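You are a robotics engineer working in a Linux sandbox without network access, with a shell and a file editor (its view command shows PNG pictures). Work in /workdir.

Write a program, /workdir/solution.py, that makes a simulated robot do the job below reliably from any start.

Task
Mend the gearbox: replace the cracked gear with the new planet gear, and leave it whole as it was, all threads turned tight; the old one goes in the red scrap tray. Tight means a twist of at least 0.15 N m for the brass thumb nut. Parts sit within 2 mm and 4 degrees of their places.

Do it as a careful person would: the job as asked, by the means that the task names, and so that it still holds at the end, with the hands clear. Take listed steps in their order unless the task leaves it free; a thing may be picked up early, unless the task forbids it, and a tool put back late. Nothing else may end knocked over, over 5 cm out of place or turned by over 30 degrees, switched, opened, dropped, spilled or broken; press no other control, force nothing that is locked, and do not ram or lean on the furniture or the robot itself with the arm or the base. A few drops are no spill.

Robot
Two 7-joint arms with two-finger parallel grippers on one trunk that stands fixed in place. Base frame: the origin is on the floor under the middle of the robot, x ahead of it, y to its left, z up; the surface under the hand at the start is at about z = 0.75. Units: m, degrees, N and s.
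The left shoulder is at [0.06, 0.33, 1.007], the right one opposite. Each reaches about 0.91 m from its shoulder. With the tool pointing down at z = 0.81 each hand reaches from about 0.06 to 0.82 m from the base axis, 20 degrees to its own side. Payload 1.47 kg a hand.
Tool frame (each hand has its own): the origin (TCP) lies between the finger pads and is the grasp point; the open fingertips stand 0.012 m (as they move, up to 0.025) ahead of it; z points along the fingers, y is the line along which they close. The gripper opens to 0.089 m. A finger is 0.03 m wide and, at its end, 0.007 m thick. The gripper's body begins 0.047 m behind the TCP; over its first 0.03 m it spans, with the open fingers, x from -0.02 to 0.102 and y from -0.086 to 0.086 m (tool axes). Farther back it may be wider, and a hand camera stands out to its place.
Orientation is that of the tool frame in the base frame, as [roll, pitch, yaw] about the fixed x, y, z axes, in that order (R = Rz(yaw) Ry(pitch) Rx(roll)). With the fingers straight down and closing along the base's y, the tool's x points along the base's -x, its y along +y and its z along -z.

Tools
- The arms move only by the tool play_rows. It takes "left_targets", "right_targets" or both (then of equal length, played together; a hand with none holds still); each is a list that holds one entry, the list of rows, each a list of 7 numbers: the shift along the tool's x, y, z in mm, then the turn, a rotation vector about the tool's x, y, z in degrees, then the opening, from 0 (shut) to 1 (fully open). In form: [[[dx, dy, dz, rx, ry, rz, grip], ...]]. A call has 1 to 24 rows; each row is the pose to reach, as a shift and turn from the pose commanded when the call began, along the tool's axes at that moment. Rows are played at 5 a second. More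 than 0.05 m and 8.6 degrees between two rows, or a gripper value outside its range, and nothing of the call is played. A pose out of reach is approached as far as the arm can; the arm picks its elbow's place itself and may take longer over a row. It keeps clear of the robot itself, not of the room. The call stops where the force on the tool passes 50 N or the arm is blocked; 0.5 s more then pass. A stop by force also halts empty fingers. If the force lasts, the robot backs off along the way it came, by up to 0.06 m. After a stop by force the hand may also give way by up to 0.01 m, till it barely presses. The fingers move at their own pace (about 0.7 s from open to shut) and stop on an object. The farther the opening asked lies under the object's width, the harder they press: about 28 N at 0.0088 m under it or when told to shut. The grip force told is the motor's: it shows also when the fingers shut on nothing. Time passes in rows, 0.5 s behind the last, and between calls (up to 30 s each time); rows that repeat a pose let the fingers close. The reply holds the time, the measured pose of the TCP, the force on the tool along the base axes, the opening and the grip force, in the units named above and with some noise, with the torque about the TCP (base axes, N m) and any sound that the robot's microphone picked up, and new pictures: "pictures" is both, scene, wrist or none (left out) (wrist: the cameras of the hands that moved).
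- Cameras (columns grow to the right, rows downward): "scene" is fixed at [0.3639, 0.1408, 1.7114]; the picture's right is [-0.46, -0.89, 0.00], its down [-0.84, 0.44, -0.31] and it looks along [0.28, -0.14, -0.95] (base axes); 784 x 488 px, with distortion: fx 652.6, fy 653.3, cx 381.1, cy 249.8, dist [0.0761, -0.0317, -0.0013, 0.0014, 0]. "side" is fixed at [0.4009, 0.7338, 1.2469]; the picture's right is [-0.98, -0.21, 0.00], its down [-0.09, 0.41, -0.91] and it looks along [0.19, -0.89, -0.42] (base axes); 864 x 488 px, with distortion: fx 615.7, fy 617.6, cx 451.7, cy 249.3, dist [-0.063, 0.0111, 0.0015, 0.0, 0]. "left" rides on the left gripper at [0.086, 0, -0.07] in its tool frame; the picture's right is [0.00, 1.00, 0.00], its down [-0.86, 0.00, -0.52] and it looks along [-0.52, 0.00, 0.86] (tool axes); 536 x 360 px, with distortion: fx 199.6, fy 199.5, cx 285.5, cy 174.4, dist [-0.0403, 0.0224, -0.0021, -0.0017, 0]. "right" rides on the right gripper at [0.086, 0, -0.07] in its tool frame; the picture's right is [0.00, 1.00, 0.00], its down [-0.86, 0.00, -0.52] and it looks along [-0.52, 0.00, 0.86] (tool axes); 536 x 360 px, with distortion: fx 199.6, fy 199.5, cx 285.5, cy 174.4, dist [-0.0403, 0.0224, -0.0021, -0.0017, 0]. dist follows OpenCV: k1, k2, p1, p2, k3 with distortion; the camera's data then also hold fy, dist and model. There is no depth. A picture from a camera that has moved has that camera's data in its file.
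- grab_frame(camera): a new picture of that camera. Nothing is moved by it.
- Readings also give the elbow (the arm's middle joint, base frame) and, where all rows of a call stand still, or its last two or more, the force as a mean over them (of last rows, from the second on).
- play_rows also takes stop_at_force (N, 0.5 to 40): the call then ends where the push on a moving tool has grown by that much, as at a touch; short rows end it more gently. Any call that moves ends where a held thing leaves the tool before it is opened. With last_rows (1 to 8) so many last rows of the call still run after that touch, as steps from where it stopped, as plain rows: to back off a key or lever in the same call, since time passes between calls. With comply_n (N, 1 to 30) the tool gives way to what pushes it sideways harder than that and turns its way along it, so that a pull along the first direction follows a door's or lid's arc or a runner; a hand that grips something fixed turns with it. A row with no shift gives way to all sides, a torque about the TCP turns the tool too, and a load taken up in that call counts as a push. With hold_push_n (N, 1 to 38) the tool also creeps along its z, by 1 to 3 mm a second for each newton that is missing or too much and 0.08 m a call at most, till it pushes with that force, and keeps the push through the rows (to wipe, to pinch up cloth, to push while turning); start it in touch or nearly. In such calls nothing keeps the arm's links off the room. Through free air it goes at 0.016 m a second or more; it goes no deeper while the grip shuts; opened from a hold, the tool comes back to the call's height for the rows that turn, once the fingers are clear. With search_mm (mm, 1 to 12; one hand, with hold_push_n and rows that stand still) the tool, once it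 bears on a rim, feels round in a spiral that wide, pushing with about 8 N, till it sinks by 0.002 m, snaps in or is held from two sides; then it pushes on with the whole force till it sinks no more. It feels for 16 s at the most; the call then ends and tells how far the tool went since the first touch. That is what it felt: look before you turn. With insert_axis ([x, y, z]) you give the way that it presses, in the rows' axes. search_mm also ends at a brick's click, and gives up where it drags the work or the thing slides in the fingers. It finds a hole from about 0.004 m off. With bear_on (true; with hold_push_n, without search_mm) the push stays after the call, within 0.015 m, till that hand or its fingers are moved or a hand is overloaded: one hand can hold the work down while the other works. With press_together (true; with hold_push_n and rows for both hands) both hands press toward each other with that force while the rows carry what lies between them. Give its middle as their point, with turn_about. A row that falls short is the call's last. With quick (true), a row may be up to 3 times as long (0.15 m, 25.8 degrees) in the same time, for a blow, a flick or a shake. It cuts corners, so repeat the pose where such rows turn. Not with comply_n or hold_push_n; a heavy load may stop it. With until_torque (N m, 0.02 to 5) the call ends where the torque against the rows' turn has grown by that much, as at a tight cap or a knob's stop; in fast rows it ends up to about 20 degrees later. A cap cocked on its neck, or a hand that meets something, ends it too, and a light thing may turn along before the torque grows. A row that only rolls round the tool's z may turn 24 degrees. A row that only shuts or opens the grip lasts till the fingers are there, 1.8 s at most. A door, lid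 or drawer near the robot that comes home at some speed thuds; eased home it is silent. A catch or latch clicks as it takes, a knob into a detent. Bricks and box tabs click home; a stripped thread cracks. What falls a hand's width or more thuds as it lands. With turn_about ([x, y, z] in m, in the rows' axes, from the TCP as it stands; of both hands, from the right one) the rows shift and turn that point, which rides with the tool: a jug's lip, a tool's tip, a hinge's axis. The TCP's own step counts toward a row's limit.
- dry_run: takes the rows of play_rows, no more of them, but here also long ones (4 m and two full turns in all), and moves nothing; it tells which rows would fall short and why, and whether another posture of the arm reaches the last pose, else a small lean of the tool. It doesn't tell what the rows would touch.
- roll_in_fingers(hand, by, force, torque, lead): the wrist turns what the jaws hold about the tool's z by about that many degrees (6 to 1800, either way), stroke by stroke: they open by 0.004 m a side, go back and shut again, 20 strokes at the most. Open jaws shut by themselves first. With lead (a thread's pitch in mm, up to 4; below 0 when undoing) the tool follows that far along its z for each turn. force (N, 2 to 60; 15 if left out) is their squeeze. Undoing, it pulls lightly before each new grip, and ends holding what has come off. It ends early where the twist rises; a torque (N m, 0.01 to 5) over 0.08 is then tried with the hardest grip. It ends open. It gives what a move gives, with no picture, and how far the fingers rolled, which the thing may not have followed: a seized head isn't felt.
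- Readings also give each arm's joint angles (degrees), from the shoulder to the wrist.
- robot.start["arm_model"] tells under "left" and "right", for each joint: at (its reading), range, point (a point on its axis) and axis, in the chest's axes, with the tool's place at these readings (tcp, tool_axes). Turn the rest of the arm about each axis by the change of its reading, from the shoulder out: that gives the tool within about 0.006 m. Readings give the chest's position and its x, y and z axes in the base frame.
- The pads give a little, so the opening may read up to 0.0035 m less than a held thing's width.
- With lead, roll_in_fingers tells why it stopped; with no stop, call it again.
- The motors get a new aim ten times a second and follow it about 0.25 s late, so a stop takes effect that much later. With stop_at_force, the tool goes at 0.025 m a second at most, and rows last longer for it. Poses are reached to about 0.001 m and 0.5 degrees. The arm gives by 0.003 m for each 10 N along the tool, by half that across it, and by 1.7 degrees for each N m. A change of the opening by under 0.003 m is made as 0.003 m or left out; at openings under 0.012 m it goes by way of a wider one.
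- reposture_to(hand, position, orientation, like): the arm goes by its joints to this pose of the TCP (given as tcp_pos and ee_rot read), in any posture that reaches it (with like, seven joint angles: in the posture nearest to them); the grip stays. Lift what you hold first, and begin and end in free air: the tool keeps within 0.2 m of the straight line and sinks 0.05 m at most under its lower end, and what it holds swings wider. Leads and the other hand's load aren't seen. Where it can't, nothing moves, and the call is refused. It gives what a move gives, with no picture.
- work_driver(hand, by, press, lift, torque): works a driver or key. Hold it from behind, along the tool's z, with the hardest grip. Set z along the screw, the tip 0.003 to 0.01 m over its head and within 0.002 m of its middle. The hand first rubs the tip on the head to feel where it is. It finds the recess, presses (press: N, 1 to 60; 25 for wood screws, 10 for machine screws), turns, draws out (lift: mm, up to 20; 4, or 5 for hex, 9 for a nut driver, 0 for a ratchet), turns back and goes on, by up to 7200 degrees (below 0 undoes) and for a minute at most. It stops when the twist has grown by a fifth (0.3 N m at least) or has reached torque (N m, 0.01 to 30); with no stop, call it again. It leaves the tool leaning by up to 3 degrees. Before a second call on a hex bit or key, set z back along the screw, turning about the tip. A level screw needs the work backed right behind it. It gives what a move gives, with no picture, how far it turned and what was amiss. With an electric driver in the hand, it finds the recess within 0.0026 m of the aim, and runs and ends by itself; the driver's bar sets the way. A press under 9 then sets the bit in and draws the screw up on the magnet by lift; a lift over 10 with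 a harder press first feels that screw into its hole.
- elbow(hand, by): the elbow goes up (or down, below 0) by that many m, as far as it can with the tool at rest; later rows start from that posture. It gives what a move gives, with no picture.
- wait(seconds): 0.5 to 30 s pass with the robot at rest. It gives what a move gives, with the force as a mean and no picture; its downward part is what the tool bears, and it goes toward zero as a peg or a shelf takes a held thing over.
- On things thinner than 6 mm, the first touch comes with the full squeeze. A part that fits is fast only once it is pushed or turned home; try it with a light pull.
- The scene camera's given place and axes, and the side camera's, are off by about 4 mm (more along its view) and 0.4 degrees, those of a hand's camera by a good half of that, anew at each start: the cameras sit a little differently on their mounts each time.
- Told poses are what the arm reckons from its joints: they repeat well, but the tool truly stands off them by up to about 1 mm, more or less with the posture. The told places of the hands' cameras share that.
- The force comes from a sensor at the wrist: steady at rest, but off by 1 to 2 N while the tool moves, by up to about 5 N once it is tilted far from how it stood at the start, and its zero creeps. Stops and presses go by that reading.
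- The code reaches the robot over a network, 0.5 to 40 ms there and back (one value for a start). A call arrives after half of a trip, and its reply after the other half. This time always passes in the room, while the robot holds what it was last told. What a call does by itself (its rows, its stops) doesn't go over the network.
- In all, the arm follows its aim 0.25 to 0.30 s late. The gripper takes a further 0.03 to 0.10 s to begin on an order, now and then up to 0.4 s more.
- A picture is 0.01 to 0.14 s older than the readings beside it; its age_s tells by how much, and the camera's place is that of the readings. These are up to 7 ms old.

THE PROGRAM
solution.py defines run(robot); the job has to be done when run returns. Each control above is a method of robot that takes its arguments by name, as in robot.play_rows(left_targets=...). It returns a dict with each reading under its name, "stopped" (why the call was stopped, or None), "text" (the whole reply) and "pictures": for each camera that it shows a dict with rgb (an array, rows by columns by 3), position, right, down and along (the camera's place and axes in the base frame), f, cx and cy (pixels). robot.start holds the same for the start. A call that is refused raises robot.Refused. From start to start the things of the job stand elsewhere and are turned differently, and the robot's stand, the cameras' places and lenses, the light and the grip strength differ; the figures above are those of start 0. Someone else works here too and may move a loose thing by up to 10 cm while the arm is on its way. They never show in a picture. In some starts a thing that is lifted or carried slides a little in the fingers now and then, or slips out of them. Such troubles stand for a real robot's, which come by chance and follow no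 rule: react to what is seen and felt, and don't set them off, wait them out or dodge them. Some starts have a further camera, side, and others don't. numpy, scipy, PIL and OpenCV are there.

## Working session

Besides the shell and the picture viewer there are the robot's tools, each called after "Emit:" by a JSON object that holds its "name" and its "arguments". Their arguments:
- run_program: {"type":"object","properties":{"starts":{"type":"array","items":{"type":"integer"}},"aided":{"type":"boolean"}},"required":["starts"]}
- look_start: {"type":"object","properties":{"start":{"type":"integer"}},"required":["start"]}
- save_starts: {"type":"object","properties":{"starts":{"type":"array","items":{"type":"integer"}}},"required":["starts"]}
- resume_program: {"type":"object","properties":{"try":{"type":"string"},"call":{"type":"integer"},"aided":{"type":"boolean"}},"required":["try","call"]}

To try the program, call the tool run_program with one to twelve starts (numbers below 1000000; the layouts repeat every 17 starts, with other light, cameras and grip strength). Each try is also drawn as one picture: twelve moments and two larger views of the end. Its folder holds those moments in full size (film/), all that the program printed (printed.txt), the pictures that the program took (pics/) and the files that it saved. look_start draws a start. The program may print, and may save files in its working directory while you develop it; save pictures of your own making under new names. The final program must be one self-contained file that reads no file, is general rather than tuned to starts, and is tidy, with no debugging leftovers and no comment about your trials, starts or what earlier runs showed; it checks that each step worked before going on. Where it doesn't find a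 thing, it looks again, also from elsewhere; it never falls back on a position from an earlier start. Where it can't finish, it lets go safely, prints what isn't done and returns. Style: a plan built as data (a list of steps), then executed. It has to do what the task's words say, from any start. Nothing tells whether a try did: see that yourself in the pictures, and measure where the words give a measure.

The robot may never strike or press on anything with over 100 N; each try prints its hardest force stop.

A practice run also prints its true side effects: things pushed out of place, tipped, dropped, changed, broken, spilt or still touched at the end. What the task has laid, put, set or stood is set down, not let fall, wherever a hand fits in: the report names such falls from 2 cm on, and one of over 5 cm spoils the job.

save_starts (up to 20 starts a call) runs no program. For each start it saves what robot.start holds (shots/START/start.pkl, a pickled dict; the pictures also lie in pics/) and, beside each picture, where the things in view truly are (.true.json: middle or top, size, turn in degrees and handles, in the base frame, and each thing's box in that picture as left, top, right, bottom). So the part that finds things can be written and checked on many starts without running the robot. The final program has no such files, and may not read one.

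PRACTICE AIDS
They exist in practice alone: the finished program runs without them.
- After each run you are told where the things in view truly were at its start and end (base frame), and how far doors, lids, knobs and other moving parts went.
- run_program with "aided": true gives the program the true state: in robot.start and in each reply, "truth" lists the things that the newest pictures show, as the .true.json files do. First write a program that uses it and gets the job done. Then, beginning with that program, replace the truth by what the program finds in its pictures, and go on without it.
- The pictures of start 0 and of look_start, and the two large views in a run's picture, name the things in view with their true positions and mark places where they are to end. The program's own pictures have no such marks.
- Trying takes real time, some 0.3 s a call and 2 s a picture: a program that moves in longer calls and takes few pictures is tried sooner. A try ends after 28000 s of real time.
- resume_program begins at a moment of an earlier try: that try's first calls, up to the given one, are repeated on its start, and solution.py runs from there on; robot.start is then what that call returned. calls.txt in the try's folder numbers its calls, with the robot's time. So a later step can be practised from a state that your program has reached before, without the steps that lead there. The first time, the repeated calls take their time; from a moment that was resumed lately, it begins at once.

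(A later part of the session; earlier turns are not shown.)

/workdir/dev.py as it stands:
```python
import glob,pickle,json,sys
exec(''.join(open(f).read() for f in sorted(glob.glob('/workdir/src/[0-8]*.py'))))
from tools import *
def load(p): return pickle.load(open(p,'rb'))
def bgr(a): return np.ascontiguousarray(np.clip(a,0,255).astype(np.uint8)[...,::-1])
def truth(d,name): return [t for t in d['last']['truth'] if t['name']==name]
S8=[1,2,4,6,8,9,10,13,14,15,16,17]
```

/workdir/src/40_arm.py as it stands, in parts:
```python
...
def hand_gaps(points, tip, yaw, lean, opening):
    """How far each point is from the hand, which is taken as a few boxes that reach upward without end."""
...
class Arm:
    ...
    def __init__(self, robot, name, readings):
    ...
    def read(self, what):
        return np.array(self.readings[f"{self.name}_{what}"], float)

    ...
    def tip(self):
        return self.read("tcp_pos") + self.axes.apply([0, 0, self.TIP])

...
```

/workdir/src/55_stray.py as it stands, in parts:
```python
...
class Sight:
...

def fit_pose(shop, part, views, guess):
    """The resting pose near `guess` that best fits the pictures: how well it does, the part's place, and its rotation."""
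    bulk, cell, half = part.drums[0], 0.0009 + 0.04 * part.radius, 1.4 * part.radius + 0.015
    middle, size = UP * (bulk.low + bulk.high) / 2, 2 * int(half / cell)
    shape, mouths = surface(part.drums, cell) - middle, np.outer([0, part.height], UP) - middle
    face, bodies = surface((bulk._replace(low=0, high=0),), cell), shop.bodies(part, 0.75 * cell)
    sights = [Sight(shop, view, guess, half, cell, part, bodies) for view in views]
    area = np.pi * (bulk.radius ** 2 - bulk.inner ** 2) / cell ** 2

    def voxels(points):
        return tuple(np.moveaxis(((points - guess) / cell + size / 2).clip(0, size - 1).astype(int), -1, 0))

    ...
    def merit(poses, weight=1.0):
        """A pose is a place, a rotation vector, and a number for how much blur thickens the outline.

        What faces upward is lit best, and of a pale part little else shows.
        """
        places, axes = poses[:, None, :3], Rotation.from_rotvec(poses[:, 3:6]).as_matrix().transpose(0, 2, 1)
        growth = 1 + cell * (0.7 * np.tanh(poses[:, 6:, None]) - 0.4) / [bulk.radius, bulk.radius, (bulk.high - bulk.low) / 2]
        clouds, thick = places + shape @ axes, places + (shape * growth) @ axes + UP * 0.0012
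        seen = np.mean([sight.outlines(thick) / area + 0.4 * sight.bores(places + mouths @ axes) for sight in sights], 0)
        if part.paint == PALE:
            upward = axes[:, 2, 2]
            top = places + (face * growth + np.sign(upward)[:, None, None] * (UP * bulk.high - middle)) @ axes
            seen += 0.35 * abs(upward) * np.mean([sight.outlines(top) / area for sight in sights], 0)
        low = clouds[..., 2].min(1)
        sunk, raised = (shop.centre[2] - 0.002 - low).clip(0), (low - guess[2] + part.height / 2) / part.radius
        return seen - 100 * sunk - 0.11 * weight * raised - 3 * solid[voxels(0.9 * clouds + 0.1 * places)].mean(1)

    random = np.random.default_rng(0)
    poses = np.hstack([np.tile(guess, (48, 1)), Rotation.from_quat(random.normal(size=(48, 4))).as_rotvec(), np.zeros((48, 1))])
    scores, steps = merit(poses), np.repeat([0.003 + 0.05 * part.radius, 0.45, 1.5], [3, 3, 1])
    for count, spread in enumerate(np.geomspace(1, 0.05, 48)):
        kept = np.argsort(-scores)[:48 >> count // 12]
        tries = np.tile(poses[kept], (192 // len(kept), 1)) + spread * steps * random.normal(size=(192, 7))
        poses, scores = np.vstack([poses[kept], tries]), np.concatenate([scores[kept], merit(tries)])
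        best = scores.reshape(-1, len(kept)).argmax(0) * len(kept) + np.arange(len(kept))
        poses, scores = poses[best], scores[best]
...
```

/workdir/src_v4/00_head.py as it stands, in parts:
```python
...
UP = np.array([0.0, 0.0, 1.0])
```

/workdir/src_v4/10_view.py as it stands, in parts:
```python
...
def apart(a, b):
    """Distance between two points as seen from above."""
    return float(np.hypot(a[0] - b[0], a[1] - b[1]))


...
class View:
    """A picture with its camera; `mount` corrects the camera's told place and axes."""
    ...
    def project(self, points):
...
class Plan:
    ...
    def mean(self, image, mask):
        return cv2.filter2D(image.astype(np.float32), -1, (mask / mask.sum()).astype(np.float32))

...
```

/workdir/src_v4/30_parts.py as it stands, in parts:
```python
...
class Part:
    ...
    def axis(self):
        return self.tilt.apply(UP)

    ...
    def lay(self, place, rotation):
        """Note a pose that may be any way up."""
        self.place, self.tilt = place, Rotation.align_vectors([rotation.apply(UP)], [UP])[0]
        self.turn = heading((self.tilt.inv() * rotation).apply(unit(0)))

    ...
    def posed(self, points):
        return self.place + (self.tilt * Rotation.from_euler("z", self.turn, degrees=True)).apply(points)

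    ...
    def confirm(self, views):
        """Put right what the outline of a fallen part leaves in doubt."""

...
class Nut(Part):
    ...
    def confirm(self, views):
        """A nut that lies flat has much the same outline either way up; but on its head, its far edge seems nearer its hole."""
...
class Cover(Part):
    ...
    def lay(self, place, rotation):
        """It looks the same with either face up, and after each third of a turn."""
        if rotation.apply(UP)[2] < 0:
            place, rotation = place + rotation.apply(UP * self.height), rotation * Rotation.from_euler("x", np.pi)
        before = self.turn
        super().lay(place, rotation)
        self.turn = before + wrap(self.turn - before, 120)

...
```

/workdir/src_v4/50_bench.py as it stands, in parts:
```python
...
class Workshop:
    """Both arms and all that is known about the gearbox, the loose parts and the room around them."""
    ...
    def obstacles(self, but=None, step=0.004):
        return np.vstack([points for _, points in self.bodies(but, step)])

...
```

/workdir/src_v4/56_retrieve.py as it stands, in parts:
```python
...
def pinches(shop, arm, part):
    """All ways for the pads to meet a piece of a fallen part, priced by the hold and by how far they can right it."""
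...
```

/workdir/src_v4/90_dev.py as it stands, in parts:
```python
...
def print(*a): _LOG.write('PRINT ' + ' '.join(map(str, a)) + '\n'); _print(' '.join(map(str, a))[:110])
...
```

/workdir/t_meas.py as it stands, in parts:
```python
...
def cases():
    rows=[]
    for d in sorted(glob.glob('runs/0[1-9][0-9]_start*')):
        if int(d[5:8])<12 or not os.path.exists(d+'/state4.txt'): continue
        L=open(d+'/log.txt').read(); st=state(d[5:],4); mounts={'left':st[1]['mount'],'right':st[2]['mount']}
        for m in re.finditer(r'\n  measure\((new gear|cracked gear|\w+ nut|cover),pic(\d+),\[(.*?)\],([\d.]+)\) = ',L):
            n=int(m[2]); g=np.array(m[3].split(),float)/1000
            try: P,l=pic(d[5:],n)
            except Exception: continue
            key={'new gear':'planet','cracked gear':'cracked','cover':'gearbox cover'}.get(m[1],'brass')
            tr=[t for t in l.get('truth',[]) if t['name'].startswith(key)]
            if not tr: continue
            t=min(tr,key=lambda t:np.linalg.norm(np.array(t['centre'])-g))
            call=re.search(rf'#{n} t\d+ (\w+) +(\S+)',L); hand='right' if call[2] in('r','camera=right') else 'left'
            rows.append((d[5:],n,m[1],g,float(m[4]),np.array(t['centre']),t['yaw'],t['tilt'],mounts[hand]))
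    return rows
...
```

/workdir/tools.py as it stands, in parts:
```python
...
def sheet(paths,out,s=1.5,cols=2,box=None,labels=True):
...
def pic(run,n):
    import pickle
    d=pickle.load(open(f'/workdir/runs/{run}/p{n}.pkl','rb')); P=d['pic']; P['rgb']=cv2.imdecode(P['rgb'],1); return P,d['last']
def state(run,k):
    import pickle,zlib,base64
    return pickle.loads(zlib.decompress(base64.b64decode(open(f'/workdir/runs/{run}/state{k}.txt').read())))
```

```bash
cd /workdir && ./ev.py 030_start70 | cut -c1-170 | tail -45; cat tools.py | head -60; cat lg.sh
```

```text
  fit (1.053,[495.7 11.7 763.8],axis[ 0.94 0.32 -0.11]) | true brass t [502, 16, 764] -71/90
 802[14]  best_pinch(,third nut) = (51.95,left,[504.6 14.7 760.7],18.55,-15,0.0378) [0.5s]
  fit (1.268,[475.5 -8.6 770.1],axis[ 0.17 -0.28 -0.95]) | true brass t [477, -11, 762] 4/39
 849[14]  best_pinch(,third nut) = (96.06,left,[477.2 -11.4 760.7],121.1,25,0.0378) [0.3s]
  fit (1.272,[474.3 -1.8 767.2],axis[-0.11 -0.1 -0.99]) | true brass t [472, -1, 759] 63/180
 898[14]  best_pinch(,third nut) = (109.9,left,[478.8 2.6 766.7],-136.1,-60,0.0378) [0.3s]
  fit (0.9675,[438.2 9.9 762. ],axis[-0.78 0.62 0.02]) | true brass t [432, 16, 761] 50/90
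 948[14]  best_pinch(,third nut) = (37.5,left,[434.3 13.1 764.3],141.5,-45,0.0378) [0.1s]
  fit (1.298,[438. 57.7 750.8],axis[-0. 0.02 1. ]) | true brass t [437, 59, 757] 88/0
 1014[14] PRINT trying again: the third nut slipped out of the fingers
  fit (0.6125,[554.4 77.4 819.8],axis[ 0.29 0.57 -0.77]) | true brass t [556, 83, 814] 169/144
 1057[14]  best_pinch(,third nut) = None [8.6s]
 1059[14] PRINT opening the gearbox again: no hand can get at the third nut
  fit (0.8681,[554. 77.1 820. ],axis[ 0.24 0.55 -0.8 ]) | true brass t [556, 83, 814] 168/144
 1230[19]  best_pinch(,third nut) = None [13.5s]
  fit (0.6706,[554.2 76.6 819.9],axis[ 0.23 0.63 -0.75]) | true brass t [556, 83, 814] 168/144
 1286[20]  best_pinch(,third nut) = None [8.1s]
 1302[20] PRINT trying again: the first nut slipped out of the fingers
  fit (1.293,[588.3 213.4 767.6],axis[ 0.12 -0.07 -0.99]) | true brass t [588, 214, 759] -171/180
 1345[20]  best_pinch(,first nut) = (112.6,left,[589.5 212.8 757.7],131.3,15,0.03825) [0.3s]
  fit (0.9729,[424.5 180. 762.3],axis[ 0.42 -0.91 -0.02]) | true brass t [427, 174, 762] -159/90
 1392[20]  best_pinch(,first nut) = (33.43,left,[428.3 171.7 760.3],114.5,25,0.0378) [0.1s]
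  fit (1.284,[439.7 107.9 751. ],axis[-0.03 0.06 1. ]) | true brass t [438, 110, 757] -10/0
 1582[22] PRINT opening the gearbox again: no hand can get at the third nut
  fit (0.8332,[553.9 77.3 820. ],axis[ 0.26 0.54 -0.8 ]) | true brass t [556, 83, 814] 168/145
 1753[27]  best_pinch(,third nut) = None [11.8s]
  fit (0.7019,[553.9 77.6 819.9],axis[ 0.28 0.53 -0.8 ]) | true brass t [556, 83, 814] 168/145
 1809[28]  best_pinch(,third nut) = None [7.6s]
 1825[28] PRINT trying again: the first nut slipped out of the fingers
  fit (1.26,[666.2 234.5 767.4],axis[-0.01 -0.11 -0.99]) | true brass t [665, 235, 759] 121/180
 1868[28]  best_pinch(,first nut) = (115.7,left,[665.8 228.5 756.5],86.19,10,0.0378) [0.3s]
 1885[28] PRINT trying again: the first nut slipped out of the fingers
  fit (0.974,[428.2 98.7 762. ],axis[0.61 0.79 0.01]) | true brass t [432, 106, 762] -35/90
 1914[28]  best_pinch(,first nut) = (31.88,left,[433.8 105.9 760.3],232.3,25,0.0378) [0.1s]
 1930[28] PRINT trying again: the first nut slipped out of the fingers
  fit (1.285,[342.9 52.3 765.9],axis[-0.01 0.01 -1. ]) | true brass t [432, 106, 762] -35/90
 1968[28]  best_pinch(,first nut) = (125.8,left,[344.8 43.9 767. ],463.8,-60,0.03789) [0.3s]
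  fit (0.9639,[434.5 61.2 762.1],axis[-2.62e-01 9.65e-01 -1.21e-04]) | true brass t [432, 70, 762] -163/90
 2017[28]  best_pinch(,first nut) = (34.72,left,[432.7 68.1 766.2],105.2,-55,0.0378) [0.1s]
  fit (1.305,[436.2 69. 750.7],axis[-1.66e-03 -4.25e-04 1.00e+00]) | true brass t [435, 70, 757] -172/0
 2157[29] PRINT trying again: the second nut slipped out of the fingers
  fit (1.061,[496.4 134.6 763.5],axis[ 0.92 -0.38 -0.08]) | true brass t [503, 133, 764] 70/90
 2183[29]  best_pinch(,second nut) = (51.49,left,[510.4 128.9 761.2],157.9,-5,0.0378) [0.4s]
  fit (1.279,[425.1 154.4 751.1],axis[0.04 0.02 1. ]) | true brass t [424, 155, 757] 7/0
 2296[30] PRINT stopped: no hand can get at the third nut; not done: screw on nut 3 and tighten it, look the work over, stand back
import cv2, numpy as np
def crop(path, box, s, out):
    im=cv2.imread(path); l,t,r,b=box
    cv2.imwrite(out, cv2.resize(im[t:b,l:r],None,fx=s,fy=s,interpolation=cv2.INTER_CUBIC))
def sheet(paths,out,s=1.5,cols=2,box=None,labels=True):
    ims=[]
    for p in paths:
        im=cv2.imread(p) if isinstance(p,str) else p
        if box: l,t,r,b=box; im=im[t:b,l:r]
        im=cv2.resize(im,None,fx=s,fy=s,interpolation=cv2.INTER_CUBIC)
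        if labels and isinstance(p,str): cv2.putText(im,p.split('/')[-1][:-4],(4,16),0,0.5,(0,255,255),1)
        ims.append(im)
    H=max(i.shape[0] for i in ims); W=max(i.shape[1] for i in ims)
    ims=[cv2.copyMakeBorder(i,0,H-i.shape[0],0,W-i.shape[1],0) for i in ims]
    while len(ims)%cols: ims.append(ims[0]*0)
    cv2.imwrite(out,np.vstack([np.hstack(ims[i:i+cols]) for i in range(0,len(ims),cols)]))
def pic(run,n):
    import pickle
    d=pickle.load(open(f'/workdir/runs/{run}/p{n}.pkl','rb')); P=d['pic']; P['rgb']=cv2.imdecode(P['rgb'],1); return P,d['last']
def state(run,k):
    import pickle,zlib,base64
    return pickle.loads(zlib.decompress(base64.b64decode(open(f'/workdir/runs/{run}/state{k}.txt').read())))
#!/bin/bash
# lg.sh run from to [truthregex]
sed -n "$2,$3p" runs/$1/log.txt | sed -E "s/ play / /; s/ j\[[^]]*\]//; s/ the commanded.*//; s/\|\| stopped in row ([0-9]+) \(left hand\): the force.*/STOP\1/; s/^ +truth.*(${4:-ring ge} \[[^]]*\] [^;]*;).*/      T \1/; s/ \[[0-9.]+s\]$//; s/-0\.0/0/g; s/([ \[])0\.0/\10/g; s/, /,/g; s/^ +/ /" | cut -c1-${W:-190}
```

```bash
cd /workdir && cat > t_real.py <<'E'
import glob,re,numpy as np,collections,sys
C=collections.Counter(); N=0; seen=set()
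for f in sorted(glob.glob('runs/0[1-9]*/log.txt')):
    run=f.split('/')[1]
    if int(run[:3])<int(sys.argv[1]): continue
    L=open(f).read().split('\n')
    if not any(l.startswith('STEP 0') for l in L): continue
    N+=1; inj=-99; ring=None; out=[]
    for i,l in enumerate(L):
        m=re.search(r'ring ge \[([^\]]*)\]',l)
        if m and ring is None: ring=np.array(eval(m[1]))
        if 'INJECTED' in l: inj=i
        m=re.match(r'PRINT trying again: the (.*) slipped',l)
        if m and i-inj>12:
            name=m[1]
            fit=[x for x in L[i:i+400] if x.strip().startswith('find_stray') or x.strip().startswith('fit_pose')]
            j=next((k for k in range(i,min(len(L),i+400)) if L[k].strip().startswith('find_stray')),None)
            if j is None: out.append((name,'?')); continue
            p=[x for x in L[i:j] if x.strip().startswith('fit_pose')][-1]
            q=re.search(r'= \([^,]*,\[([^\]]*)\],axis\[([^\]]*)\]',p)
            pos=np.array([float(x) for x in q[1].split()])
            r=np.hypot(*(pos-ring)[:2]) if ring is not None else -1
            out.append((name.split()[-1],int(r),int(pos[2]),round(float(q[2].split()[2]),1)))
    if out: print(run,out,'OK' if any('is mended' in l for l in L) else 'FAIL')
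print(N)
E
python3 t_real.py 15; ./lg.sh 030_start74 510 537 'gearbox' | cut -c1-170
```

```text
017_start2 [('cover', '?')] OK
017_start4 [('first nut', '?')] OK
018_start12 [('third nut', '?')] OK
018_start14 [('third nut', '?')] FAIL
018_start16 [('second nut', '?')] FAIL
018_start7 [('third nut', '?'), ('cover', '?')] OK
019_start11 [('third nut', '?'), ('cover', '?')] FAIL
019_start14 [('first nut', '?')] OK
019_start16 [('third nut', '?'), ('third nut', '?')] OK
019_start5 [('new gear', '?')] OK
020_start23 [('third nut', '?')] OK
020_start24 [('cracked gear', '?')] OK
020_start25 [('third nut', '?'), ('cover', '?')] OK
020_start27 [('third nut', '?')] OK
020_start29 [('second nut', '?')] OK
021_start31 [('second nut', '?')] OK
021_start33 [('second nut', '?'), ('second nut', '?')] OK
021_start38 [('cover', '?'), ('third nut', '?')] FAIL
024_start30 [('third nut', '?'), ('third nut', '?')] OK
024_start37 [('third nut', '?'), ('third nut', '?'), ('first nut', '?'), ('second nut', '?')] OK
024_start38 [('third nut', '?'), ('third nut', '?'), ('cover', '?'), ('third nut', '?'), ('third nut', '?')] OK
024_start42 [('third nut', '?'), ('cracked gear', '?')] FAIL
029_start55 [('cover', '?'), ('first nut', '?'), ('third nut', '?')] OK
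030_start65 [('third nut', '?')] OK
030_start68 [('cracked gear', '?')] OK
030_start70 [('third nut', '?'), ('first nut', '?'), ('first nut', '?'), ('first nut', '?'), ('first nut', '?'), ('second nut', '?')] FAIL
94
 #340 t610 l n1 [0.1,0.1,-10.1,0,0.1,0.2,0.3] -> [583.3,115.3,909.7] [179.9,-0.2,94.3] F[-0.1,0.3,-0.1] T01 w24.0 
 #341 t612 l n7 [-20.8,-48.3,-0.1,-0.1,-0.2,45.0,0.3] -> [536.6,90.8,909.9] [-179.7,0.2,49.3] F[0.4,0.6,-0.2] T01 w24.0 
 #342 t614 l n7 [0,0,0,0,0,152.9,0.3] -> [536.5,89.8,910.3] [179.9,-0.2,-103.8] F[0.3,0.3,0.2] T0.0 w24.0 
 #343 t615 l n1 [-0.1,0,0.1,0.1,0,0,0.3] -> [536.6,90.0,910.0] [179.9,-0.2,-103.5] F[0.4,0.6,-0.1] T01 w24.0 
 #344 t616 l n1 [-0.1,0,5.5,0,0,0,0.3] -> [536.5,91.2,904.1] [179.8,-0.2,-103.5] F[0.4,0.7,0] T01 w24.0 stop_at_force=6
 #345 t618 l n4 [0.1,-0.1,32.0,0,0,0,0.3] -> [536.7,90.6,872.3] [179.9,-0.2,-103.5] F[-0.1,0.5,-0.5] T01 w24.0 stop_at_force=4
 #346 t620 l n9 [0,0,8.0,0,0,0,0.3] -> [536.5,91.0,864.7] [179.9,-0.2,-103.5] F[0.1,0.8,0.1] T0.0 w24.0 stop_at_force=3
 #347 t621 l n1 [0,0,0,0,0,0,0] -> [536.5,90.9,864.6] [179.9,-0.2,-103.5] F[0.4,0.4,-0.3] T01 w8.4 
 #348 t623 l n9 [-0.1,0.2,-40.2,0,-0.1,0,0] -> [536.6,90.5,904.8] [179.8,0.2,-103.5] F[0.5,0.6,-0.5] T01 w8.4 stop_at_force=12
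 take_stray(,cover,(24.28,left,[536.6  90.6 839.3],76.43,0,0.02414)) = None
 free_spot(,cover,[525.9 230.1 751.8],) = [525.9 230.1 751.8]
 #349 t624 l n1 [0.2,-0.1,-22.1,0,-0.2,-0.1,0] -> [536.2,90.7,926.1] [-179.9,0.4,-103.5] F[0.4,0.4,-0.7] T0.0 w8.4 
 #350 t626 l n5 [-118.3,91.7,0.4,-0.2,-1.1,-13.5,0] -> [475.3,227.7,926.9] [179.9,1.4,-90.1] F[0.3,0.4,-0.5] T0.0 w8.4 
 #351 t631 l n11 [2.7,0,109.1,0,0,0,0] -> [475.2,227.1,817.8] [179.9,1.5,-90.2] F[0.5,0.5,0] T0.0 w8.4 stop_at_force=6
 #352 t635 l n17 [0.3,-0.1,16.4,0,0,0.1,0] -> [475.1,226.7,800.7] [179.9,1.5,-90.2] F[0.2,0.6,-0.2] T01 w8.4 stop_at_force=2.5
 #353 t639 l n17 [0.4,0.1,16.5,0,0.1,-0.1,0] -> [475.5,227.2,784.7] [179.9,1.5,-90.2] F[-0.2,0.5,0] T01 w8.4 stop_at_force=2.5
 set_down(,left,[525.9 230.1 751.8]) !! Again('the cover met nothing to stand on')
 retrieve(,cover) !! Again('the cover met nothing to stand on')
PRINT trying again: the cover met nothing to stand on
 #354 t644 l n4 [-2.8,-0.4,-105.1,0,-0.1,0.2,0] -> [475.3,227.1,890.1] [179.9,1.5,-90.2] F[0.4,0.4,0] T02 w8.4 stop_at_force=15
 free_spot(,cover,[525.9 230.1 751.8],) = [525.9 230.1 751.8]
 #355 t645 l n2 [-0.9,0.2,-36.9,0,0,0,0] -> [474.7,227.1,926.7] [-179.8,1.6,-90.2] F[0.1,0.6,-0.3] T01 w8.4 
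 #356 t646 l n1 [0.2,0.3,0,0,0.1,-0.2,0] -> [474.8,227.3,926.7] [-179.8,1.6,-90.2] F[0.1,0.5,-0.4] T01 w8.4 
 #357 t651 l n11 [2.7,0,109.1,0,0,0,0] -> [475.1,227.2,817.4] [-179.8,1.6,-90.2] F[0.1,0.5,-0.1] T01 w8.4 stop_at_force=6
 #358 t655 l n17 [0.3,-0.1,17.1,0,-0.1,0.1,0] -> [475.7,227.1,801.2] [-179.8,1.6,-90.2] F[0.1,0.4,0] T01 w8.4 stop_at_force=2.5
 #359 t659 l n16 [0.5,0.2,16.0,0,0.1,-0.1,0] -> [475.1,227.3,784.5] [-179.9,1.5,-89.7] F[0.1,0.5,-0.1] T01 w8.4 stop_at_force=2.5
 set_down(,left,[525.9 230.1 751.8]) !! Again('the cover met nothing to stand on')
PRINT trying again: the cover met nothing to stand on
```

```bash
cd /workdir && cat > t_real.py <<'E'
import glob,re,numpy as np,sys
KEY={'nut':'brass t','cover':'gearbox','new gear':'planet ','cracked gear':'cracked'}
for f in sorted(glob.glob('runs/0[1-9]*/log.txt')):
    run=f.split('/')[1]
    if int(run[:3])<int(sys.argv[1]): continue
    L=open(f).read().split('\n')
    inj=-99; ring=None; out=[]; step=None
    for i,l in enumerate(L):
        m=re.search(r'ring ge \[([^\]]*)\]',l)
        if m and ring is None: ring=np.array(eval(m[1]))
        if 'INJECTED' in l: inj=i
        if l.startswith('STEP'): step=l.split()[2][:9]
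        m=re.match(r'PRINT trying again: the (.*) slipped',l)
        if m and i-inj>12 and ring is not None:
            name=m[1]; name='nut' if 'nut' in name else name
            h=[x for x in L[max(0,i-8):i] if '->' in x][-1]; tcp=np.array(eval(re.search(r'-> (\[[^\]]*\])',h)[1]))
            T=[]
            for x in L[i:i+60]:
                if 'truth' in x: T+=re.findall(KEY[name]+r' \[([^\]]*)\] \S+?/(\d+)',x)
            T={(int(np.hypot(*(np.array(eval(p))-ring)[:2])),eval(p)[2],int(t)) for p,t in T}
            if name=='nut': T={t for t in T if not (t[2]==0 and t[1] in (837,838,759))} or {'upright'}
            if name=='new gear': T={t for t in T if t!=(30,811,0)}
            out.append(f"{step}:{name}@r{np.hypot(*(tcp-ring)[:2]):.0f}->{list(T)[:2]}")
    if out: print(run[:3]+run[9:],*out,'OK' if any('is mended' in l for l in L) else 'FAIL')
E
python3 t_real.py 15 | cut -c1-330
```

```text
0172 take_off_:cover@r158->[(162, 756, 0)] OK
0174 take_off_:nut@r134->['upright'] OK
01812 screw_on_:nut@r136->[(143, 762, 90)] OK
01814 screw_on_:nut@r123->[(120, 762, 39)] FAIL
01816 take_off_:nut@r117->['upright'] FAIL
0187 take_off_:nut@r85->[(166, 757, 180)] fit_cover:cover@r159->[(0, 826, 0), (162, 756, 0)] OK
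01911 take_off_:nut@r118->['upright'] take_off_:cover@r26->[(0, 826, 0)] FAIL
01914 screw_on_:nut@r134->[(30, 850, 0)] OK
01916 take_off_:nut@r79->[(165, 757, 0), (153, 757, 0)] take_off_:nut@r198->['upright'] OK
0195 fit_new_g:new gear@r79->[(86, 762, 0)] OK
02023 screw_on_:nut@r122->[(113, 764, 90)] OK
02024 scrap_cra:cracked gear@r27->[(30, 811, 0), (178, 760, 0)] OK
02025 take_off_:nut@r121->['upright'] fit_cover:cover@r27->[(115, 756, 0)] OK
02027 screw_on_:nut@r31->[(30, 842, 0)] OK
02029 screw_on_:nut@r116->[(30, 861, 0)] OK
02131 take_off_:nut@r122->['upright'] OK
02133 take_off_:nut@r116->[(218, 757, 180)] screw_on_:nut@r150->[(135, 759, 172)] OK
02138 fit_cover:cover@r160->[(0, 849, 1), (161, 756, 0)] screw_on_:nut@r121->[(83, 759, 180)] FAIL
02430 screw_on_:nut@r61->[(126, 759, 180)] screw_on_:nut@r197->[(255, 762, 90)] OK
02437 take_off_:nut@r114->[(174, 757, 0), (56, 759, 180)] take_off_:nut@r197->[(174, 757, 0), (165, 757, 0)] screw_on_:nut@r118->[(174, 757, 0), (165, 757, 0)] screw_on_:nut@r176->[(165, 757, 0), (212, 757, 180)] OK
02438 take_off_:nut@r87->[(179, 757, 180)] take_off_:nut@r158->[(153, 757, 0)] take_off_:cover@r114->[(77, 798, 51)] screw_on_:nut@r31->[(94, 759, 180)] screw_on_:nut@r146->[(106, 759, 180)] OK
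02442 take_off_:nut@r89->['upright'] scrap_cra:cracked gear@r60->[(61, 762, 0)] FAIL
02955 take_off_:cover@r26->[(160, 756, 0), (0, 826, 0)] screw_on_:nut@r136->[(31, 851, 0)] screw_on_:nut@r61->[(100, 759, 180)] OK
03065 screw_on_:nut@r183->[(183, 757, 0), (198, 762, 90)] OK
03068 scrap_cra:cracked gear@r28->[(30, 811, 0)] OK
03070 screw_on_:nut@r30->[(30, 814, 144)] screw_on_:nut@r137->[(30, 814, 144), (134, 759, 180)] screw_on_:nut@r135->[(30, 814, 145), (173, 759, 180)] screw_on_:nut@r161->[(30, 814, 145), (156, 762, 90)] screw_on_:nut@r152->['upright'] screw_on_:nut@r116->[(30, 814, 145), (178, 757, 0)] FAIL
```

```bash
cd /workdir && cat t_scores.py; echo ----; cat t_pocket.py; echo ----; cat surveys.py; ./lg.sh 030_start47 440 472 | grep -E "fit_pose|#" | cut -c1-180 | tail -22
```

```text
import re,glob,numpy as np
rows=[]
for d in sorted(glob.glob('runs/0[12][0-9]_start*')):
    if d[5:8]<'017': continue
    try: L=open(d+'/log.txt').read().split('\n')
    except: continue
    truth={}; seen=[]
    for l in L:
        if l.startswith('STEP') or 'set_down' in l or 'slipped' in l or l.startswith('INJ'): seen=[]
        if l.startswith('      truth'):
            seen+=[(t[:7],np.array(eval(t[t.index('['):t.index(']')+1]))) for t in l[12:].split('; ') if '[' in t]
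        m=re.search(r'fit_pose\(,([^,]*),\(([^)]*)\).*= \(([-\d.e]+),\[([^\]]*)\],axis\[([^\]]*)\]',l)
        if m and seen:
            name=m.group(1); key={'cover':'gearbox','cracked gear':'cracked','new gear':'planet '}.get(name,'brass t')
            p=np.array(m.group(4).split(),float)+np.array(m.group(5).split(),float)*{'gearbox':4,'brass t':7.5}.get(key,10)
            dist=min([np.linalg.norm(q-p) for k,q in seen if k==key],default=999)
            rows.append((key,float(m.group(3)),dist,d[5:]))
for key in sorted({r[0] for r in rows}):
    good=sorted(r[1] for r in rows if r[0]==key and r[2]<12); bad=sorted([(round(r[1],2),round(r[2]),r[3]) for r in rows if r[0]==key and r[2]>35])[::-1]
    print(key,len(good),np.round(good[:10],2),'bad',len(bad),bad[:9])
----
from t_fit import *
def one(i):
    s=SS[i]; shop,part,views=scene(s)
    g=next(likely_places(shop,part,views,s['inj'])); sc,pl,ro=fit_pose(shop,part,views,g); part.lay(pl,ro)
    shop.cover.place=None; [setattr(n,'place',None) for n in shop.nuts[1:]]
    close=shop.obstacles(but=part,step=.0015); close=close[(np.linalg.norm(close-pl,axis=1)<.05)&(close[:,2]>shop.centre[2]+.056)]
    line=part.posed(np.outer(np.linspace(.005,.015,11),UP)); out=heading(pl-shop.centre); res=[]
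    for dy in range(-30,31,10):
      for flip in (0,180):
        yaw=out+dy+flip
        for lean in range(-55,26,5):
            A=pointing_down(yaw,lean).as_matrix()
            for sx in range(-15,16,2):
                for d in (-4,-2,0,2,4,6,8):
                    sh=np.array([sx,0,d])/1000; x,_,z=((line-line[5])@A-sh).T
                    hold=((abs(x)<.0145)&(z<-.0005)).mean()*10
                    if hold>=3:
                        tip=line[5]+A@sh
                        if hand_gaps(close[::12],tip,yaw,lean,.0258/.0888).min()>0: res.append((hand_gaps(close,tip,yaw,lean,.0258/.0888).min()*1000,hold,dy,flip,lean,sx,d))
    res.sort(reverse=True)
    return f"{i} axis heading rel {wrap(heading(part.axis)-out):.0f} pocket rel {wrap(out-shop.turn-60,120):.0f} r {apart(line[5],shop.centre)*1000:.1f} z {line[5][2]*1000:.1f}\n"+'\n'.join('   '+str(np.round(r,1).tolist()) for r in res[:5])
print('\n'.join(Pool(2).map(one,[0,3,5,9])))
----
from dev import *
import re,glob,os
def surveys(pat='01[3-9]'):
    out=[]
    for r in sorted(glob.glob(f'runs/{pat}_start*')):
        if not os.path.exists(r+'/state4.txt'): continue
        L=open(r+'/log.txt').read(); r=r[5:]
        for m in re.finditer(r'SURVEY the (.*)',L):
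            name,ns,c,yaw,tilt,cov=m.group(1).split(' | '); st=state(r,4)
            inj=re.findall(r'INJECTED drop of .* at \[(.*?)\]',L[:m.start()])
            out.append(dict(run=r,name=name,ns=eval(ns),c=np.array(eval(c)),yaw=float(yaw),tilt=float(tilt),cover=cov=='True',mount=st[1]['mount'],centre=st[0]['centre'],turn=st[0]['turn'],inj=np.array(inj[-1].split(),float)/1000))
    return out
if __name__=='__main__':
    ims=[]
    for i,s in enumerate(surveys()):
        print(i,s['run'][4:],s['name'],f"from r{apart(s['inj'],s['centre'])*1000:.0f} z{s['inj'][2]:.3f} -> r{apart(s['c'],s['centre'])*1000:.0f} z{s['c'][2]} tilt {s['tilt']:.0f}")
        if s['tilt']>3:
            for n in s['ns'][::2]:
                P,l=pic(s['run'],n); v=View(P,s['mount']); u,w=v.project(s['c']).round().astype(int); h=75 if 'cover' in s['name'] else 36
                im=cv2.copyMakeBorder(bgr(P['rgb']),99,99,99,99,0)[w+99-h:w+99+h,u+99-h:u+99+h]; im=cv2.resize(im,(200,200),interpolation=cv2.INTER_CUBIC)
                cv2.putText(im,str(i),(4,16),0,0.5,(0,255,255),1); ims.append(im)
    sheet(ims,'v/a.png',s=1,cols=6)
 #307 t532 l n1 [0,0,-1.0,-0.1,-0.1,-0.1,0.2] -> [568.3,-15.8,853.3] [-179.8,-0.1,159.3] F[-0.2,0,-0.5] T0.0 w19.6 
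 #308 t533 l n1 [0,0,0,0,0,0,0] -> [568.3,-15.4,852.9] [179.8,-0.1,159.6] F[0,0.1,-0.5] T0.01 w0.0 
 #309 t534 l n1 [0,0,0,0,0,0,0.3] -> [568.1,-15.8,852.6] [179.9,-0.1,159.6] F[-0.8,-2.1,-1.3] T0.02 w28.9 
 #310 t536 l n2 [0.2,-0.1,-37.2,0,0.1,-0.2,0.3] -> [568.3,-15.7,890.6] [179.8,-0.1,159.6] F[0,-0.4,-0.7] T0.01 w28.9 stop_at_force=15
 #311 t538 l n1 [-0.1,0.2,-10.0,0,0,0,1.0] -> [567.8,-15.9,900.4] [179.9,0,159.5] F[0.1,-0.3,-0.8] T0.01 w88.8 
 #312 t539 l n3 [50.1,-9.5,0.1,0,-0.1,-15.8,1.0] -> [518.2,-6.5,900.4] [179.8,0.3,175.6] F[-0.1,-0.4,-0.1] T0.0 w88.8 
 #313 t540 l n2 [0,0,0,0,0,0,1.0] -> [518.2,-7.0,900.2] [179.8,0.2,175.5] F[-0.1,-0.3,-0.3] T0.01 w88.8 pictures=wrist
 #314 t541 l n2 [0,0,0,0,0,-44.9,1.0] -> [518.1,-7.6,900.7] [179.7,0,-139.3] F[0,-0.1,-0.9] T0.01 w88.8 
 #315 t543 l n6 [0,-49.5,0,0,0.1,-45.0,1.0] -> [550.2,-45.4,900.5] [179.9,0.1,-94.6] F[-0.4,-0.2,-0.7] T0.0 w88.8 
 #316 t544 l n2 [0,0,0,0,0,0,1.0] -> [550.0,-45.0,900.3] [179.9,0.1,-94.8] F[-0.2,-0.2,-0.8] T0.0 w88.8 pictures=wrist
 #317 t545 l n2 [0,0,0,0,0,-45.2,1.0] -> [549.8,-44.8,900.8] [-179.8,-0.1,-49.1] F[-0.3,-0.1,-0.4] T0.01 w88.8 
 #318 t546 l n6 [0.2,-49.6,0.1,0,0,-44.8,1.0] -> [588.3,-12.9,900.9] [179.9,0.1,-4.3] F[-0.2,-0.4,-0.8] T0.0 w88.8 
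 #319 t547 l n2 [0,0,0,0,0,0,1.0] -> [588.2,-12.7,900.8] [179.9,0.1,-4.5] F[-0.3,-0.3,-0.7] T0.01 w88.8 pictures=wrist
 #320 t549 l n7 [-35.1,-35.1,0.1,0,0,-45.0,1.0] -> [555.7,25.1,900.0] [-179.9,-0.2,40.6] F[-0.1,-0.5,-0.6] T0.0 w88.8 
 #321 t550 l n2 [0,0,0,0,0,-44.9,1.0] -> [555.8,25.3,899.7] [-179.9,-0.1,85.6] F[0.1,-0.2,-0.4] T0.0 w88.8 
 #322 t551 l n1 [-0.1,0,-0.2,0,0,0,1.0] -> [555.5,25.0,899.9] [-179.9,-0.1,85.3] F[-0.1,-0.4,-0.5] T0.0 w88.8 
 #323 t552 l n2 [0,0,0,0,0,0,1.0] -> [555.5,25.0,899.9] [-179.9,-0.1,85.3] F[-0.1,-0.3,-0.4] T0.0 w88.8 pictures=wrist
 fit_pose(,new gear,(pic313,pic316,pic319,pic323),[555.7 -14.3 808.5]) = (0.6425,[556.5 -13.3 820.8],axis[ 3.09e-04 -9.46e-03 -1.00e+00])
 fit_pose(,new gear,(pic313,pic316,pic319,pic323),[654.9 100.1 768.5]) = (0372,[660.8  95.4 788.3],axis[-0.76 -0.55 -0.33])
 fit_pose(,new gear,(pic313,pic316,pic319,pic323),[555.7   5.7 832.5]) = (0.5499,[555.7 -14.4 820.9],axis[ 0.    01 -1.  ])
 fit_pose(,new gear,(pic313,pic316,pic319,pic323),[434.9  88.1 768.5]) = (-0.1563,[430.3 103.1 769.1],axis[-0.57  0.73  0.38])
 fit_pose(,new gear,(pic313,pic316,pic319,pic323),[556.5 -13.4 810.8]) = (0.6232,[556.4 -14.  821.1],axis[ 04 01 -1.  ])
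```

```bash
cd /workdir && cat dev.py; cat > hard.py <<'E'
# hard cases: rebuild the shop as it was at a fit_pose line of a log
from dev import *
import re
def load(run, step, ns, fix=None):
    shop=Workshop.__new__(Workshop)
    class R: start=pic(run,ns[-1])[1]
    Workshop.__init__(shop,R)
    st=state(run,step); objs=[shop,*shop.arms,*shop.parts]; T={'part':list(shop.parts),'arm':list(shop.arms)}
    def dec(v):
        if isinstance(v, dict): return T[v['@'][0]][v['@'][1]] if '@' in v else {dec(a): dec(b) for a, b in v['D']}
        return [dec(x) for x in v] if isinstance(v, list) else v
    for o,d in zip(objs,st): vars(o).update({k:dec(v) for k,v in d.items() if k!='paint'})
    t=np.arange(-160,161)*0.002
    shop.grid=shop.centre+np.stack([*np.meshgrid(t,t),np.zeros((321,321))],-1)
    return shop,[View(pic(run,n)[0],shop.main.mount) for n in ns]
def lastpics(run,line):
    L=open(f'runs/{run}/log.txt').read().split('\n')[:line]
    l=[x for x in L if 'fit_pose' in x][-1]
    return [int(x) for x in re.findall(r'pic(\d+)',l)]
def crops(views,c,h=40,s=240):
    out=[]
    for v in views:
        u,w=v.project(c).round().astype(int)
        im=cv2.copyMakeBorder(bgr(v.picture['rgb']),99,99,99,99,0)[w+99-h:w+99+h,u+99-h:u+99+h]; out.append(cv2.resize(im,(s,s),interpolation=cv2.INTER_CUBIC))
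    return out
CASES=[('030_start47',10,471,'new_gear',[556,-13,811]),('030_start64',10,417,'new_gear',[569,-8,820]),('030_start67',8,345,2,[550,90,814]),('030_start70',19,1230,2,[556,83,814])]
if __name__=='__main__':
    ims=[]
    for run,step,line,p,c in CASES:
        shop,views=load(run,step,lastpics(run,line)); ims+=crops(views[:4],np.array(c)/1000)
    sheet(ims,'v/a.png',s=1,cols=4)
E
OMP_NUM_THREADS=1 python3 hard.py
```

```text
import glob,pickle,json,sys
exec(''.join(open(f).read() for f in sorted(glob.glob('/workdir/src/[0-8]*.py'))))
from tools import *
def load(p): return pickle.load(open(p,'rb'))
def bgr(a): return np.ascontiguousarray(np.clip(a,0,255).astype(np.uint8)[...,::-1])
def truth(d,name): return [t for t in d['last']['truth'] if t['name']==name]
S8=[1,2,4,6,8,9,10,13,14,15,16,17]
```

View /workdir/v/a.png

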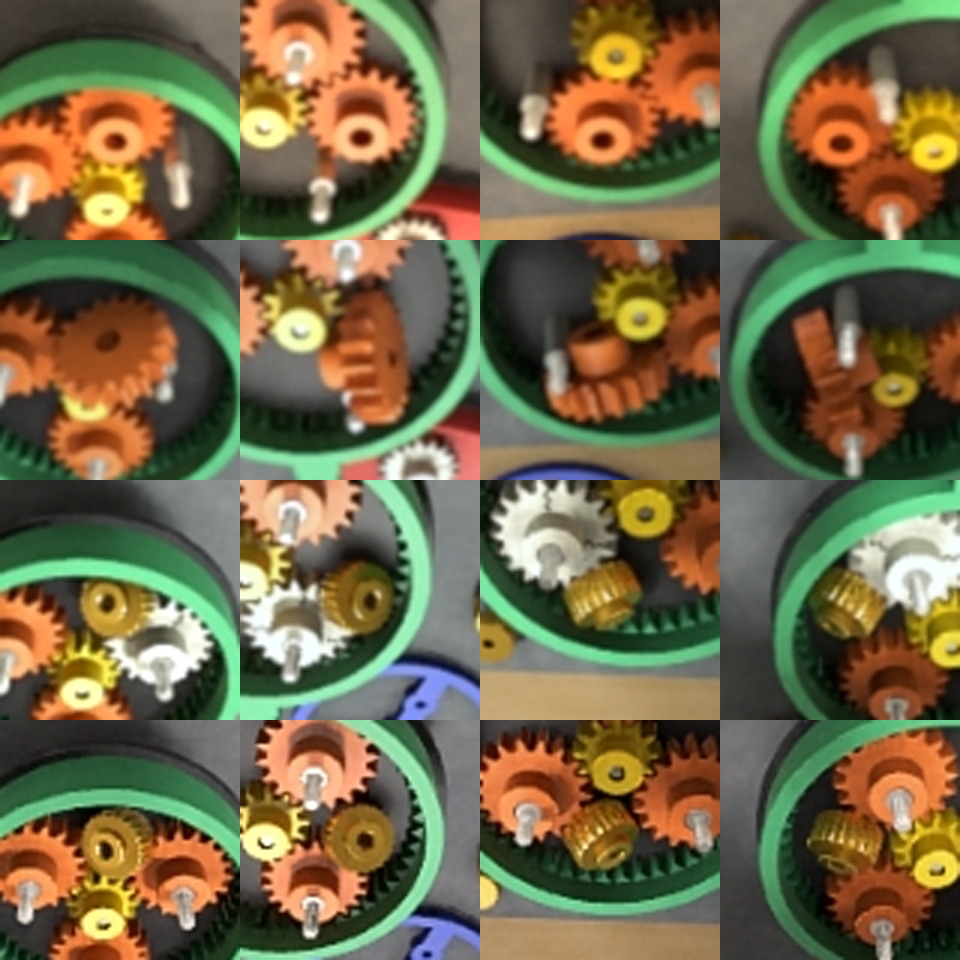

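```bash
cd /workdir && cat > t_hard.py <<'E'
from hard import *
from multiprocessing import Pool
def setup(i):
    run,step,line,p,c=CASES[i]
    shop,views=load(run,step,lastpics(run,line))
    part=shop.new_gear if p=='new_gear' else shop.nuts[p]
    part.fitted=False
    if run=='030_start70' or run=='030_start67':
        shop.cover.place=shop.kept[shop.cover]; shop.cover.fitted=False
        for n in shop.nuts[:2]: n.place=None
        shop.gap=None
    return shop,views,part,np.array(c)/1000
def one(i):
    shop,views,part,c=setup(i)
    sc,pl,ro=fit_pose(shop,part,views,c); part.lay(pl,ro)
    out=f'{i} {sc:.2f} {np.round(pl*1000,1)} {np.round(part.axis,2)} centre {np.round(shop.centre*1000,1)}\n'
    close=shop.obstacles(but=part,step=.0015); close=close[(np.linalg.norm(close-pl,axis=1)<.055)&(close[:,2]>shop.centre[2]+.054)]
    res=[]
    for p in pinches(shop,shop.main,part):
        w=(p.width-0.006)/.0888
        if hand_gaps(close[::15],p.tip,p.yaw,p.lean,w).min()>0:
            res.append((hand_gaps(close,p.tip,p.yaw,p.lean,w).min()*1000,p.cost,p.yaw%360,p.lean,p.width*1000,p.tip[2]*1000))
    res.sort(reverse=True)
    return out+'\n'.join('   '+str(np.round(r,1).tolist()) for r in res[:8])
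if __name__=='__main__': print('\n'.join(Pool(2).map(one,range(4))))
E
OMP_NUM_THREADS=1 python3 t_hard.py
```

```text
0 0.62 [556.8 -13.4 821.5] [ 0.08 -0.01 -1.  ] centre [585.7 -20.3 752.5]
   [0.2, 202.3, 186.2, -55.0, 40.1, 828.5]
   [0.1, 165.6, 356.2, -25.0, 40.0, 823.0]
   [0.1, 165.6, 176.2, 25.0, 40.0, 823.0]
   [0.0, 207.4, 206.2, -60.0, 40.3, 829.2]
   [0.0, 207.0, 196.2, -60.0, 40.2, 829.2]
   [0.0, 206.8, 186.2, -60.0, 40.1, 829.2]
   [0.0, 206.7, 176.2, -60.0, 40.0, 829.2]
   [0.0, 205.3, 176.2, -60.0, 40.0, 827.5]
1 0.61 [560.2 -10.6 820.3] [ 0.94  0.28 -0.21] centre [586.1 -20.4 752.1]
   [0.2, 73.6, 16.6, -20.0, 40.0, 822.3]
   [0.2, 74.4, 196.6, 20.0, 40.0, 822.3]
   [0.1, 84.8, 216.6, 30.0, 40.7, 824.6]
   [0.1, 83.9, 36.6, -30.0, 40.7, 824.6]
   [0.0, 173.2, 206.6, -60.0, 40.9, 829.8]
   [0.0, 172.2, 206.6, -55.0, 40.9, 829.2]
   [0.0, 91.8, 216.6, 20.0, 40.7, 822.3]
   [0.0, 90.9, 36.6, -20.0, 40.7, 822.3]
2 0.88 [547.4  84.4 820.8] [ 0.57  0.5  -0.66] centre [585.9  78.8 752.2]
   [6.3, 223.3, 161.3, -30.0, 11.6, 824.4]
   [6.3, 240.8, 341.3, 30.0, 11.6, 824.4]
   [6.1, 213.1, 171.3, -40.0, 11.9, 826.6]
   [6.0, 245.3, 341.3, 35.0, 11.6, 825.6]
   [6.0, 227.8, 161.3, -35.0, 11.6, 825.6]
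   [5.9, 218.8, 161.3, -25.0, 11.6, 823.3]
   [5.9, 236.3, 341.3, 25.0, 11.6, 823.3]
   [5.9, 226.1, 351.3, 35.0, 11.9, 825.6]
3 0.85 [553.7  76.5 819.9] [ 0.26  0.6  -0.76] centre [586.5  79.2 752.7]
   [5.8, 178.8, 277.0, -40.0, 12.0, 825.4]
   [5.6, 128.4, 77.0, -45.0, 11.5, 826.4]
   [5.5, 228.5, 177.0, -35.0, 11.8, 824.4]
   [5.5, 246.0, 357.0, 35.0, 11.8, 824.4]
   [5.5, 251.8, 167.0, -45.0, 11.6, 826.4]
   [5.5, 239.9, 177.0, -45.0, 11.8, 826.4]
   [5.5, 233.0, 177.0, -40.0, 11.8, 825.4]
   [5.5, 247.3, 167.0, -40.0, 11.6, 825.4]
```

```bash
cd /workdir && cat > t_h0.py <<'E'
from t_hard import *
import dev,inspect
src=open('src/55_stray.py').read()
f=src[src.index('def fit_pose'):src.index('    random = np')]
f=f.replace('def fit_pose','def get_merit').replace('return seen - 100','if weight==2: return seen,sunk,raised,solid[voxels(0.9 * clouds + 0.1 * places)].mean(1)\n        return seen - 100')+'    return merit,sights\n'
exec(f,vars(dev))
shop,views,part,c=setup(0)
m,sights=dev.get_merit(shop,part,views,c)
for name,p in [('up',[.5564,-.0134,.8055+dz,0,0,0,0]) for dz in (0,.001,.002,.003,.004)]+[('down',[.5566,-.0134,.8168,np.pi,0,0,0])]:
    print(name,p[2],np.round(np.ravel(m(np.array([p]),2)),3),m(np.array([p])).round(3))
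ims=[cv2.resize((127+127*s.votes.reshape(s.size,s.size)).astype(np.uint8),(240,240),interpolation=0) for s in sights]
cv2.imwrite('v/a.png',np.hstack(ims))
E
OMP_NUM_THREADS=1 python3 t_h0.py
```

```text
up 0.8055 [ 0.745  0.    -0.     0.267] [-0.056]
up 0.8065 [0.748 0.    0.05  0.267] [-0.059]
up 0.8075 [0.727 0.    0.1   0.067] [0.514]
up 0.8085 [0.675 0.    0.15  0.061] [0.476]
up 0.8095 [0.664 0.    0.2   0.074] [0.421]
down 0.8168 [0.578 0.    0.015 0.   ] [0.576]
```

```bash
cd /workdir && cat > t_all.py <<'E'
# every stray fit made on the gearbox in earlier runs, done again with the present code
from hard import *
from multiprocessing import Pool
import os,dev
KEY={'cover':'gearbox','cracked gear':'cracked','new gear':'planet '}
def cases():
    out=[]
    for d in sorted(glob.glob('runs/0[1-9][0-9]_start*')):
        if d[5:8]<'019' or not os.path.exists(d+'/log.txt'): continue
        L=open(d+'/log.txt').read().split('\n'); T=[]; step=None; last=None
        for i,l in enumerate(L):
            if l.startswith('STEP'): step=int(l.split()[1])
            if l.startswith('      truth'): T=(T+[[(t[:7],np.array(eval(t[t.index('['):t.index(']')+1]))/1000,*map(float,t.split()[-1].split('/'))) for t in l[12:].split('; ') if '[' in t]])[-4:]
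            m=re.search(r'fit_pose\(,([^,]*),\(([^)]*)\),\[([^\]]*)\]\) = \(([-\d.e]+),\[([^\]]*)\]',l)
            if m and T and 'fit_pose' not in L[i+1] and not L[i+1].lstrip().startswith('#'):
                g=np.array(m[3].split(),float)/1000; key=KEY.get(m[1],'brass t')
                all_={(t[0],*t[1]):t for tt in T for t in tt}.values()
                own=min([t for t in all_ if t[0]==key],key=lambda t:np.linalg.norm(t[1]-g),default=None)
                ring=[t for t in all_ if t[0]=='ring ge']
                if own is not None and ring and np.linalg.norm(own[1]-g)<.02 and apart(own[1],ring[0][1])<.085 and os.path.exists(f'{d}/state{step}.txt'):
                    k=(d,m[1],tuple(own[1].round(3)))
                    if k!=last: out.append(dict(run=d[5:],step=step,name=m[1],ns=[int(x) for x in re.findall(r'pic(\d+)',m[2])],g=g,own=own,rest=[t for t in all_ if t is not own]))
                    last=k
    return out
def scene(c):
    shop,views=load(c['run'],c['step'],c['ns'])
    part=next(p for p in shop.parts if p.name=='the '+c['name']); part.fitted=False
    nuts=[t for t in c['rest'] if t[0]=='brass t']
    for n in shop.nuts:
        if n is not part: n.place=nuts.pop()[1]-UP*.0075 if nuts else None; n.tilt=Rotation.identity()
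    for t in c['rest']:
        if t[0]=='gearbox' and part is not shop.cover: shop.cover.place,shop.cover.turn,shop.cover.fitted=t[1]-UP*.004,t[2]+90,t[1][2]>.8
    return shop,views,part
def one(c):
    shop,views,part=scene(c)
    sc,pl,ro=dev.fit_pose(shop,part,views,c['g']); part.lay(pl,ro); part.confirm(views)
    tilt=np.degrees(np.arccos(part.axis[2])); tt=c['own'][3]
    if part is shop.cover: tt=min(tt,180-tt)
    return np.linalg.norm(part.posed(UP*part.height/2)-c['own'][1])*1000,abs(tilt-tt),sc
if __name__=='__main__':
    C=cases(); src=open('src/55_stray.py').read(); R=[]
    for old,new in [('','')]+[tuple(a.split('=>')) for a in sys.argv[1:]]:
        assert old in src
        exec(src.replace(old,new) if old else src,vars(dev))
        with Pool(2) as p: R.append(np.array(p.map(one,C)))
        print(len(C),new[:70],'median',np.median(R[-1],0).round(2),'bad',((R[-1][:,0]>4)|(R[-1][:,1]>20)).sum(),flush=True)
    for i,c in enumerate(C):
        if any(r[i,0]>4 or r[i,1]>20 for r in R): print(i,c['run'],c['name'],c['own'][1][2],c['own'][3],*[r[i,:2].round().astype(int) for r in R])
E
time OMP_NUM_THREADS=1 python3 t_all.py '3 * solid[voxels(0.9 * clouds + 0.1 * places)]=>3 * solid[voxels(0.8 * clouds + 0.2 * places + UP * cell / 2)]' '3 * solid[voxels(0.9 * clouds + 0.1 * places)]=>1.5 * solid[voxels(0.9 * clouds + 0.1 * places + UP * cell)]'
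```

```text
36  median [1.41 3.85 0.87] bad 6
36 3 * solid[voxels(0.8 * clouds + 0.2 * places + UP * cell / 2)] median [1.89 4.08 0.87] bad 5
36 1.5 * solid[voxels(0.9 * clouds + 0.1 * places + UP * cell)] median [1.6  3.95 0.87] bad 4
2 019_start11 first nut 0.814 134.0 [ 7 55] [ 35 128] [19 65]
3 019_start14 cover 0.826 0.0 [67 64] [ 67 118] [67 59]
5 019_start16 first nut 0.812 90.0 [17 22] [17 22] [23 11]
6 019_start3 first nut 0.814 101.0 [13 24] [31 94] [15 35]
26 030_start47 new gear 0.811 0.0 [  1 178] [  3 166] [1 4]
31 030_start70 third nut 0.814 144.0 [  3 119] [2 1] [2 9]
real	4m9.966s
user	6m56.547s
sys	0m29.638s
```

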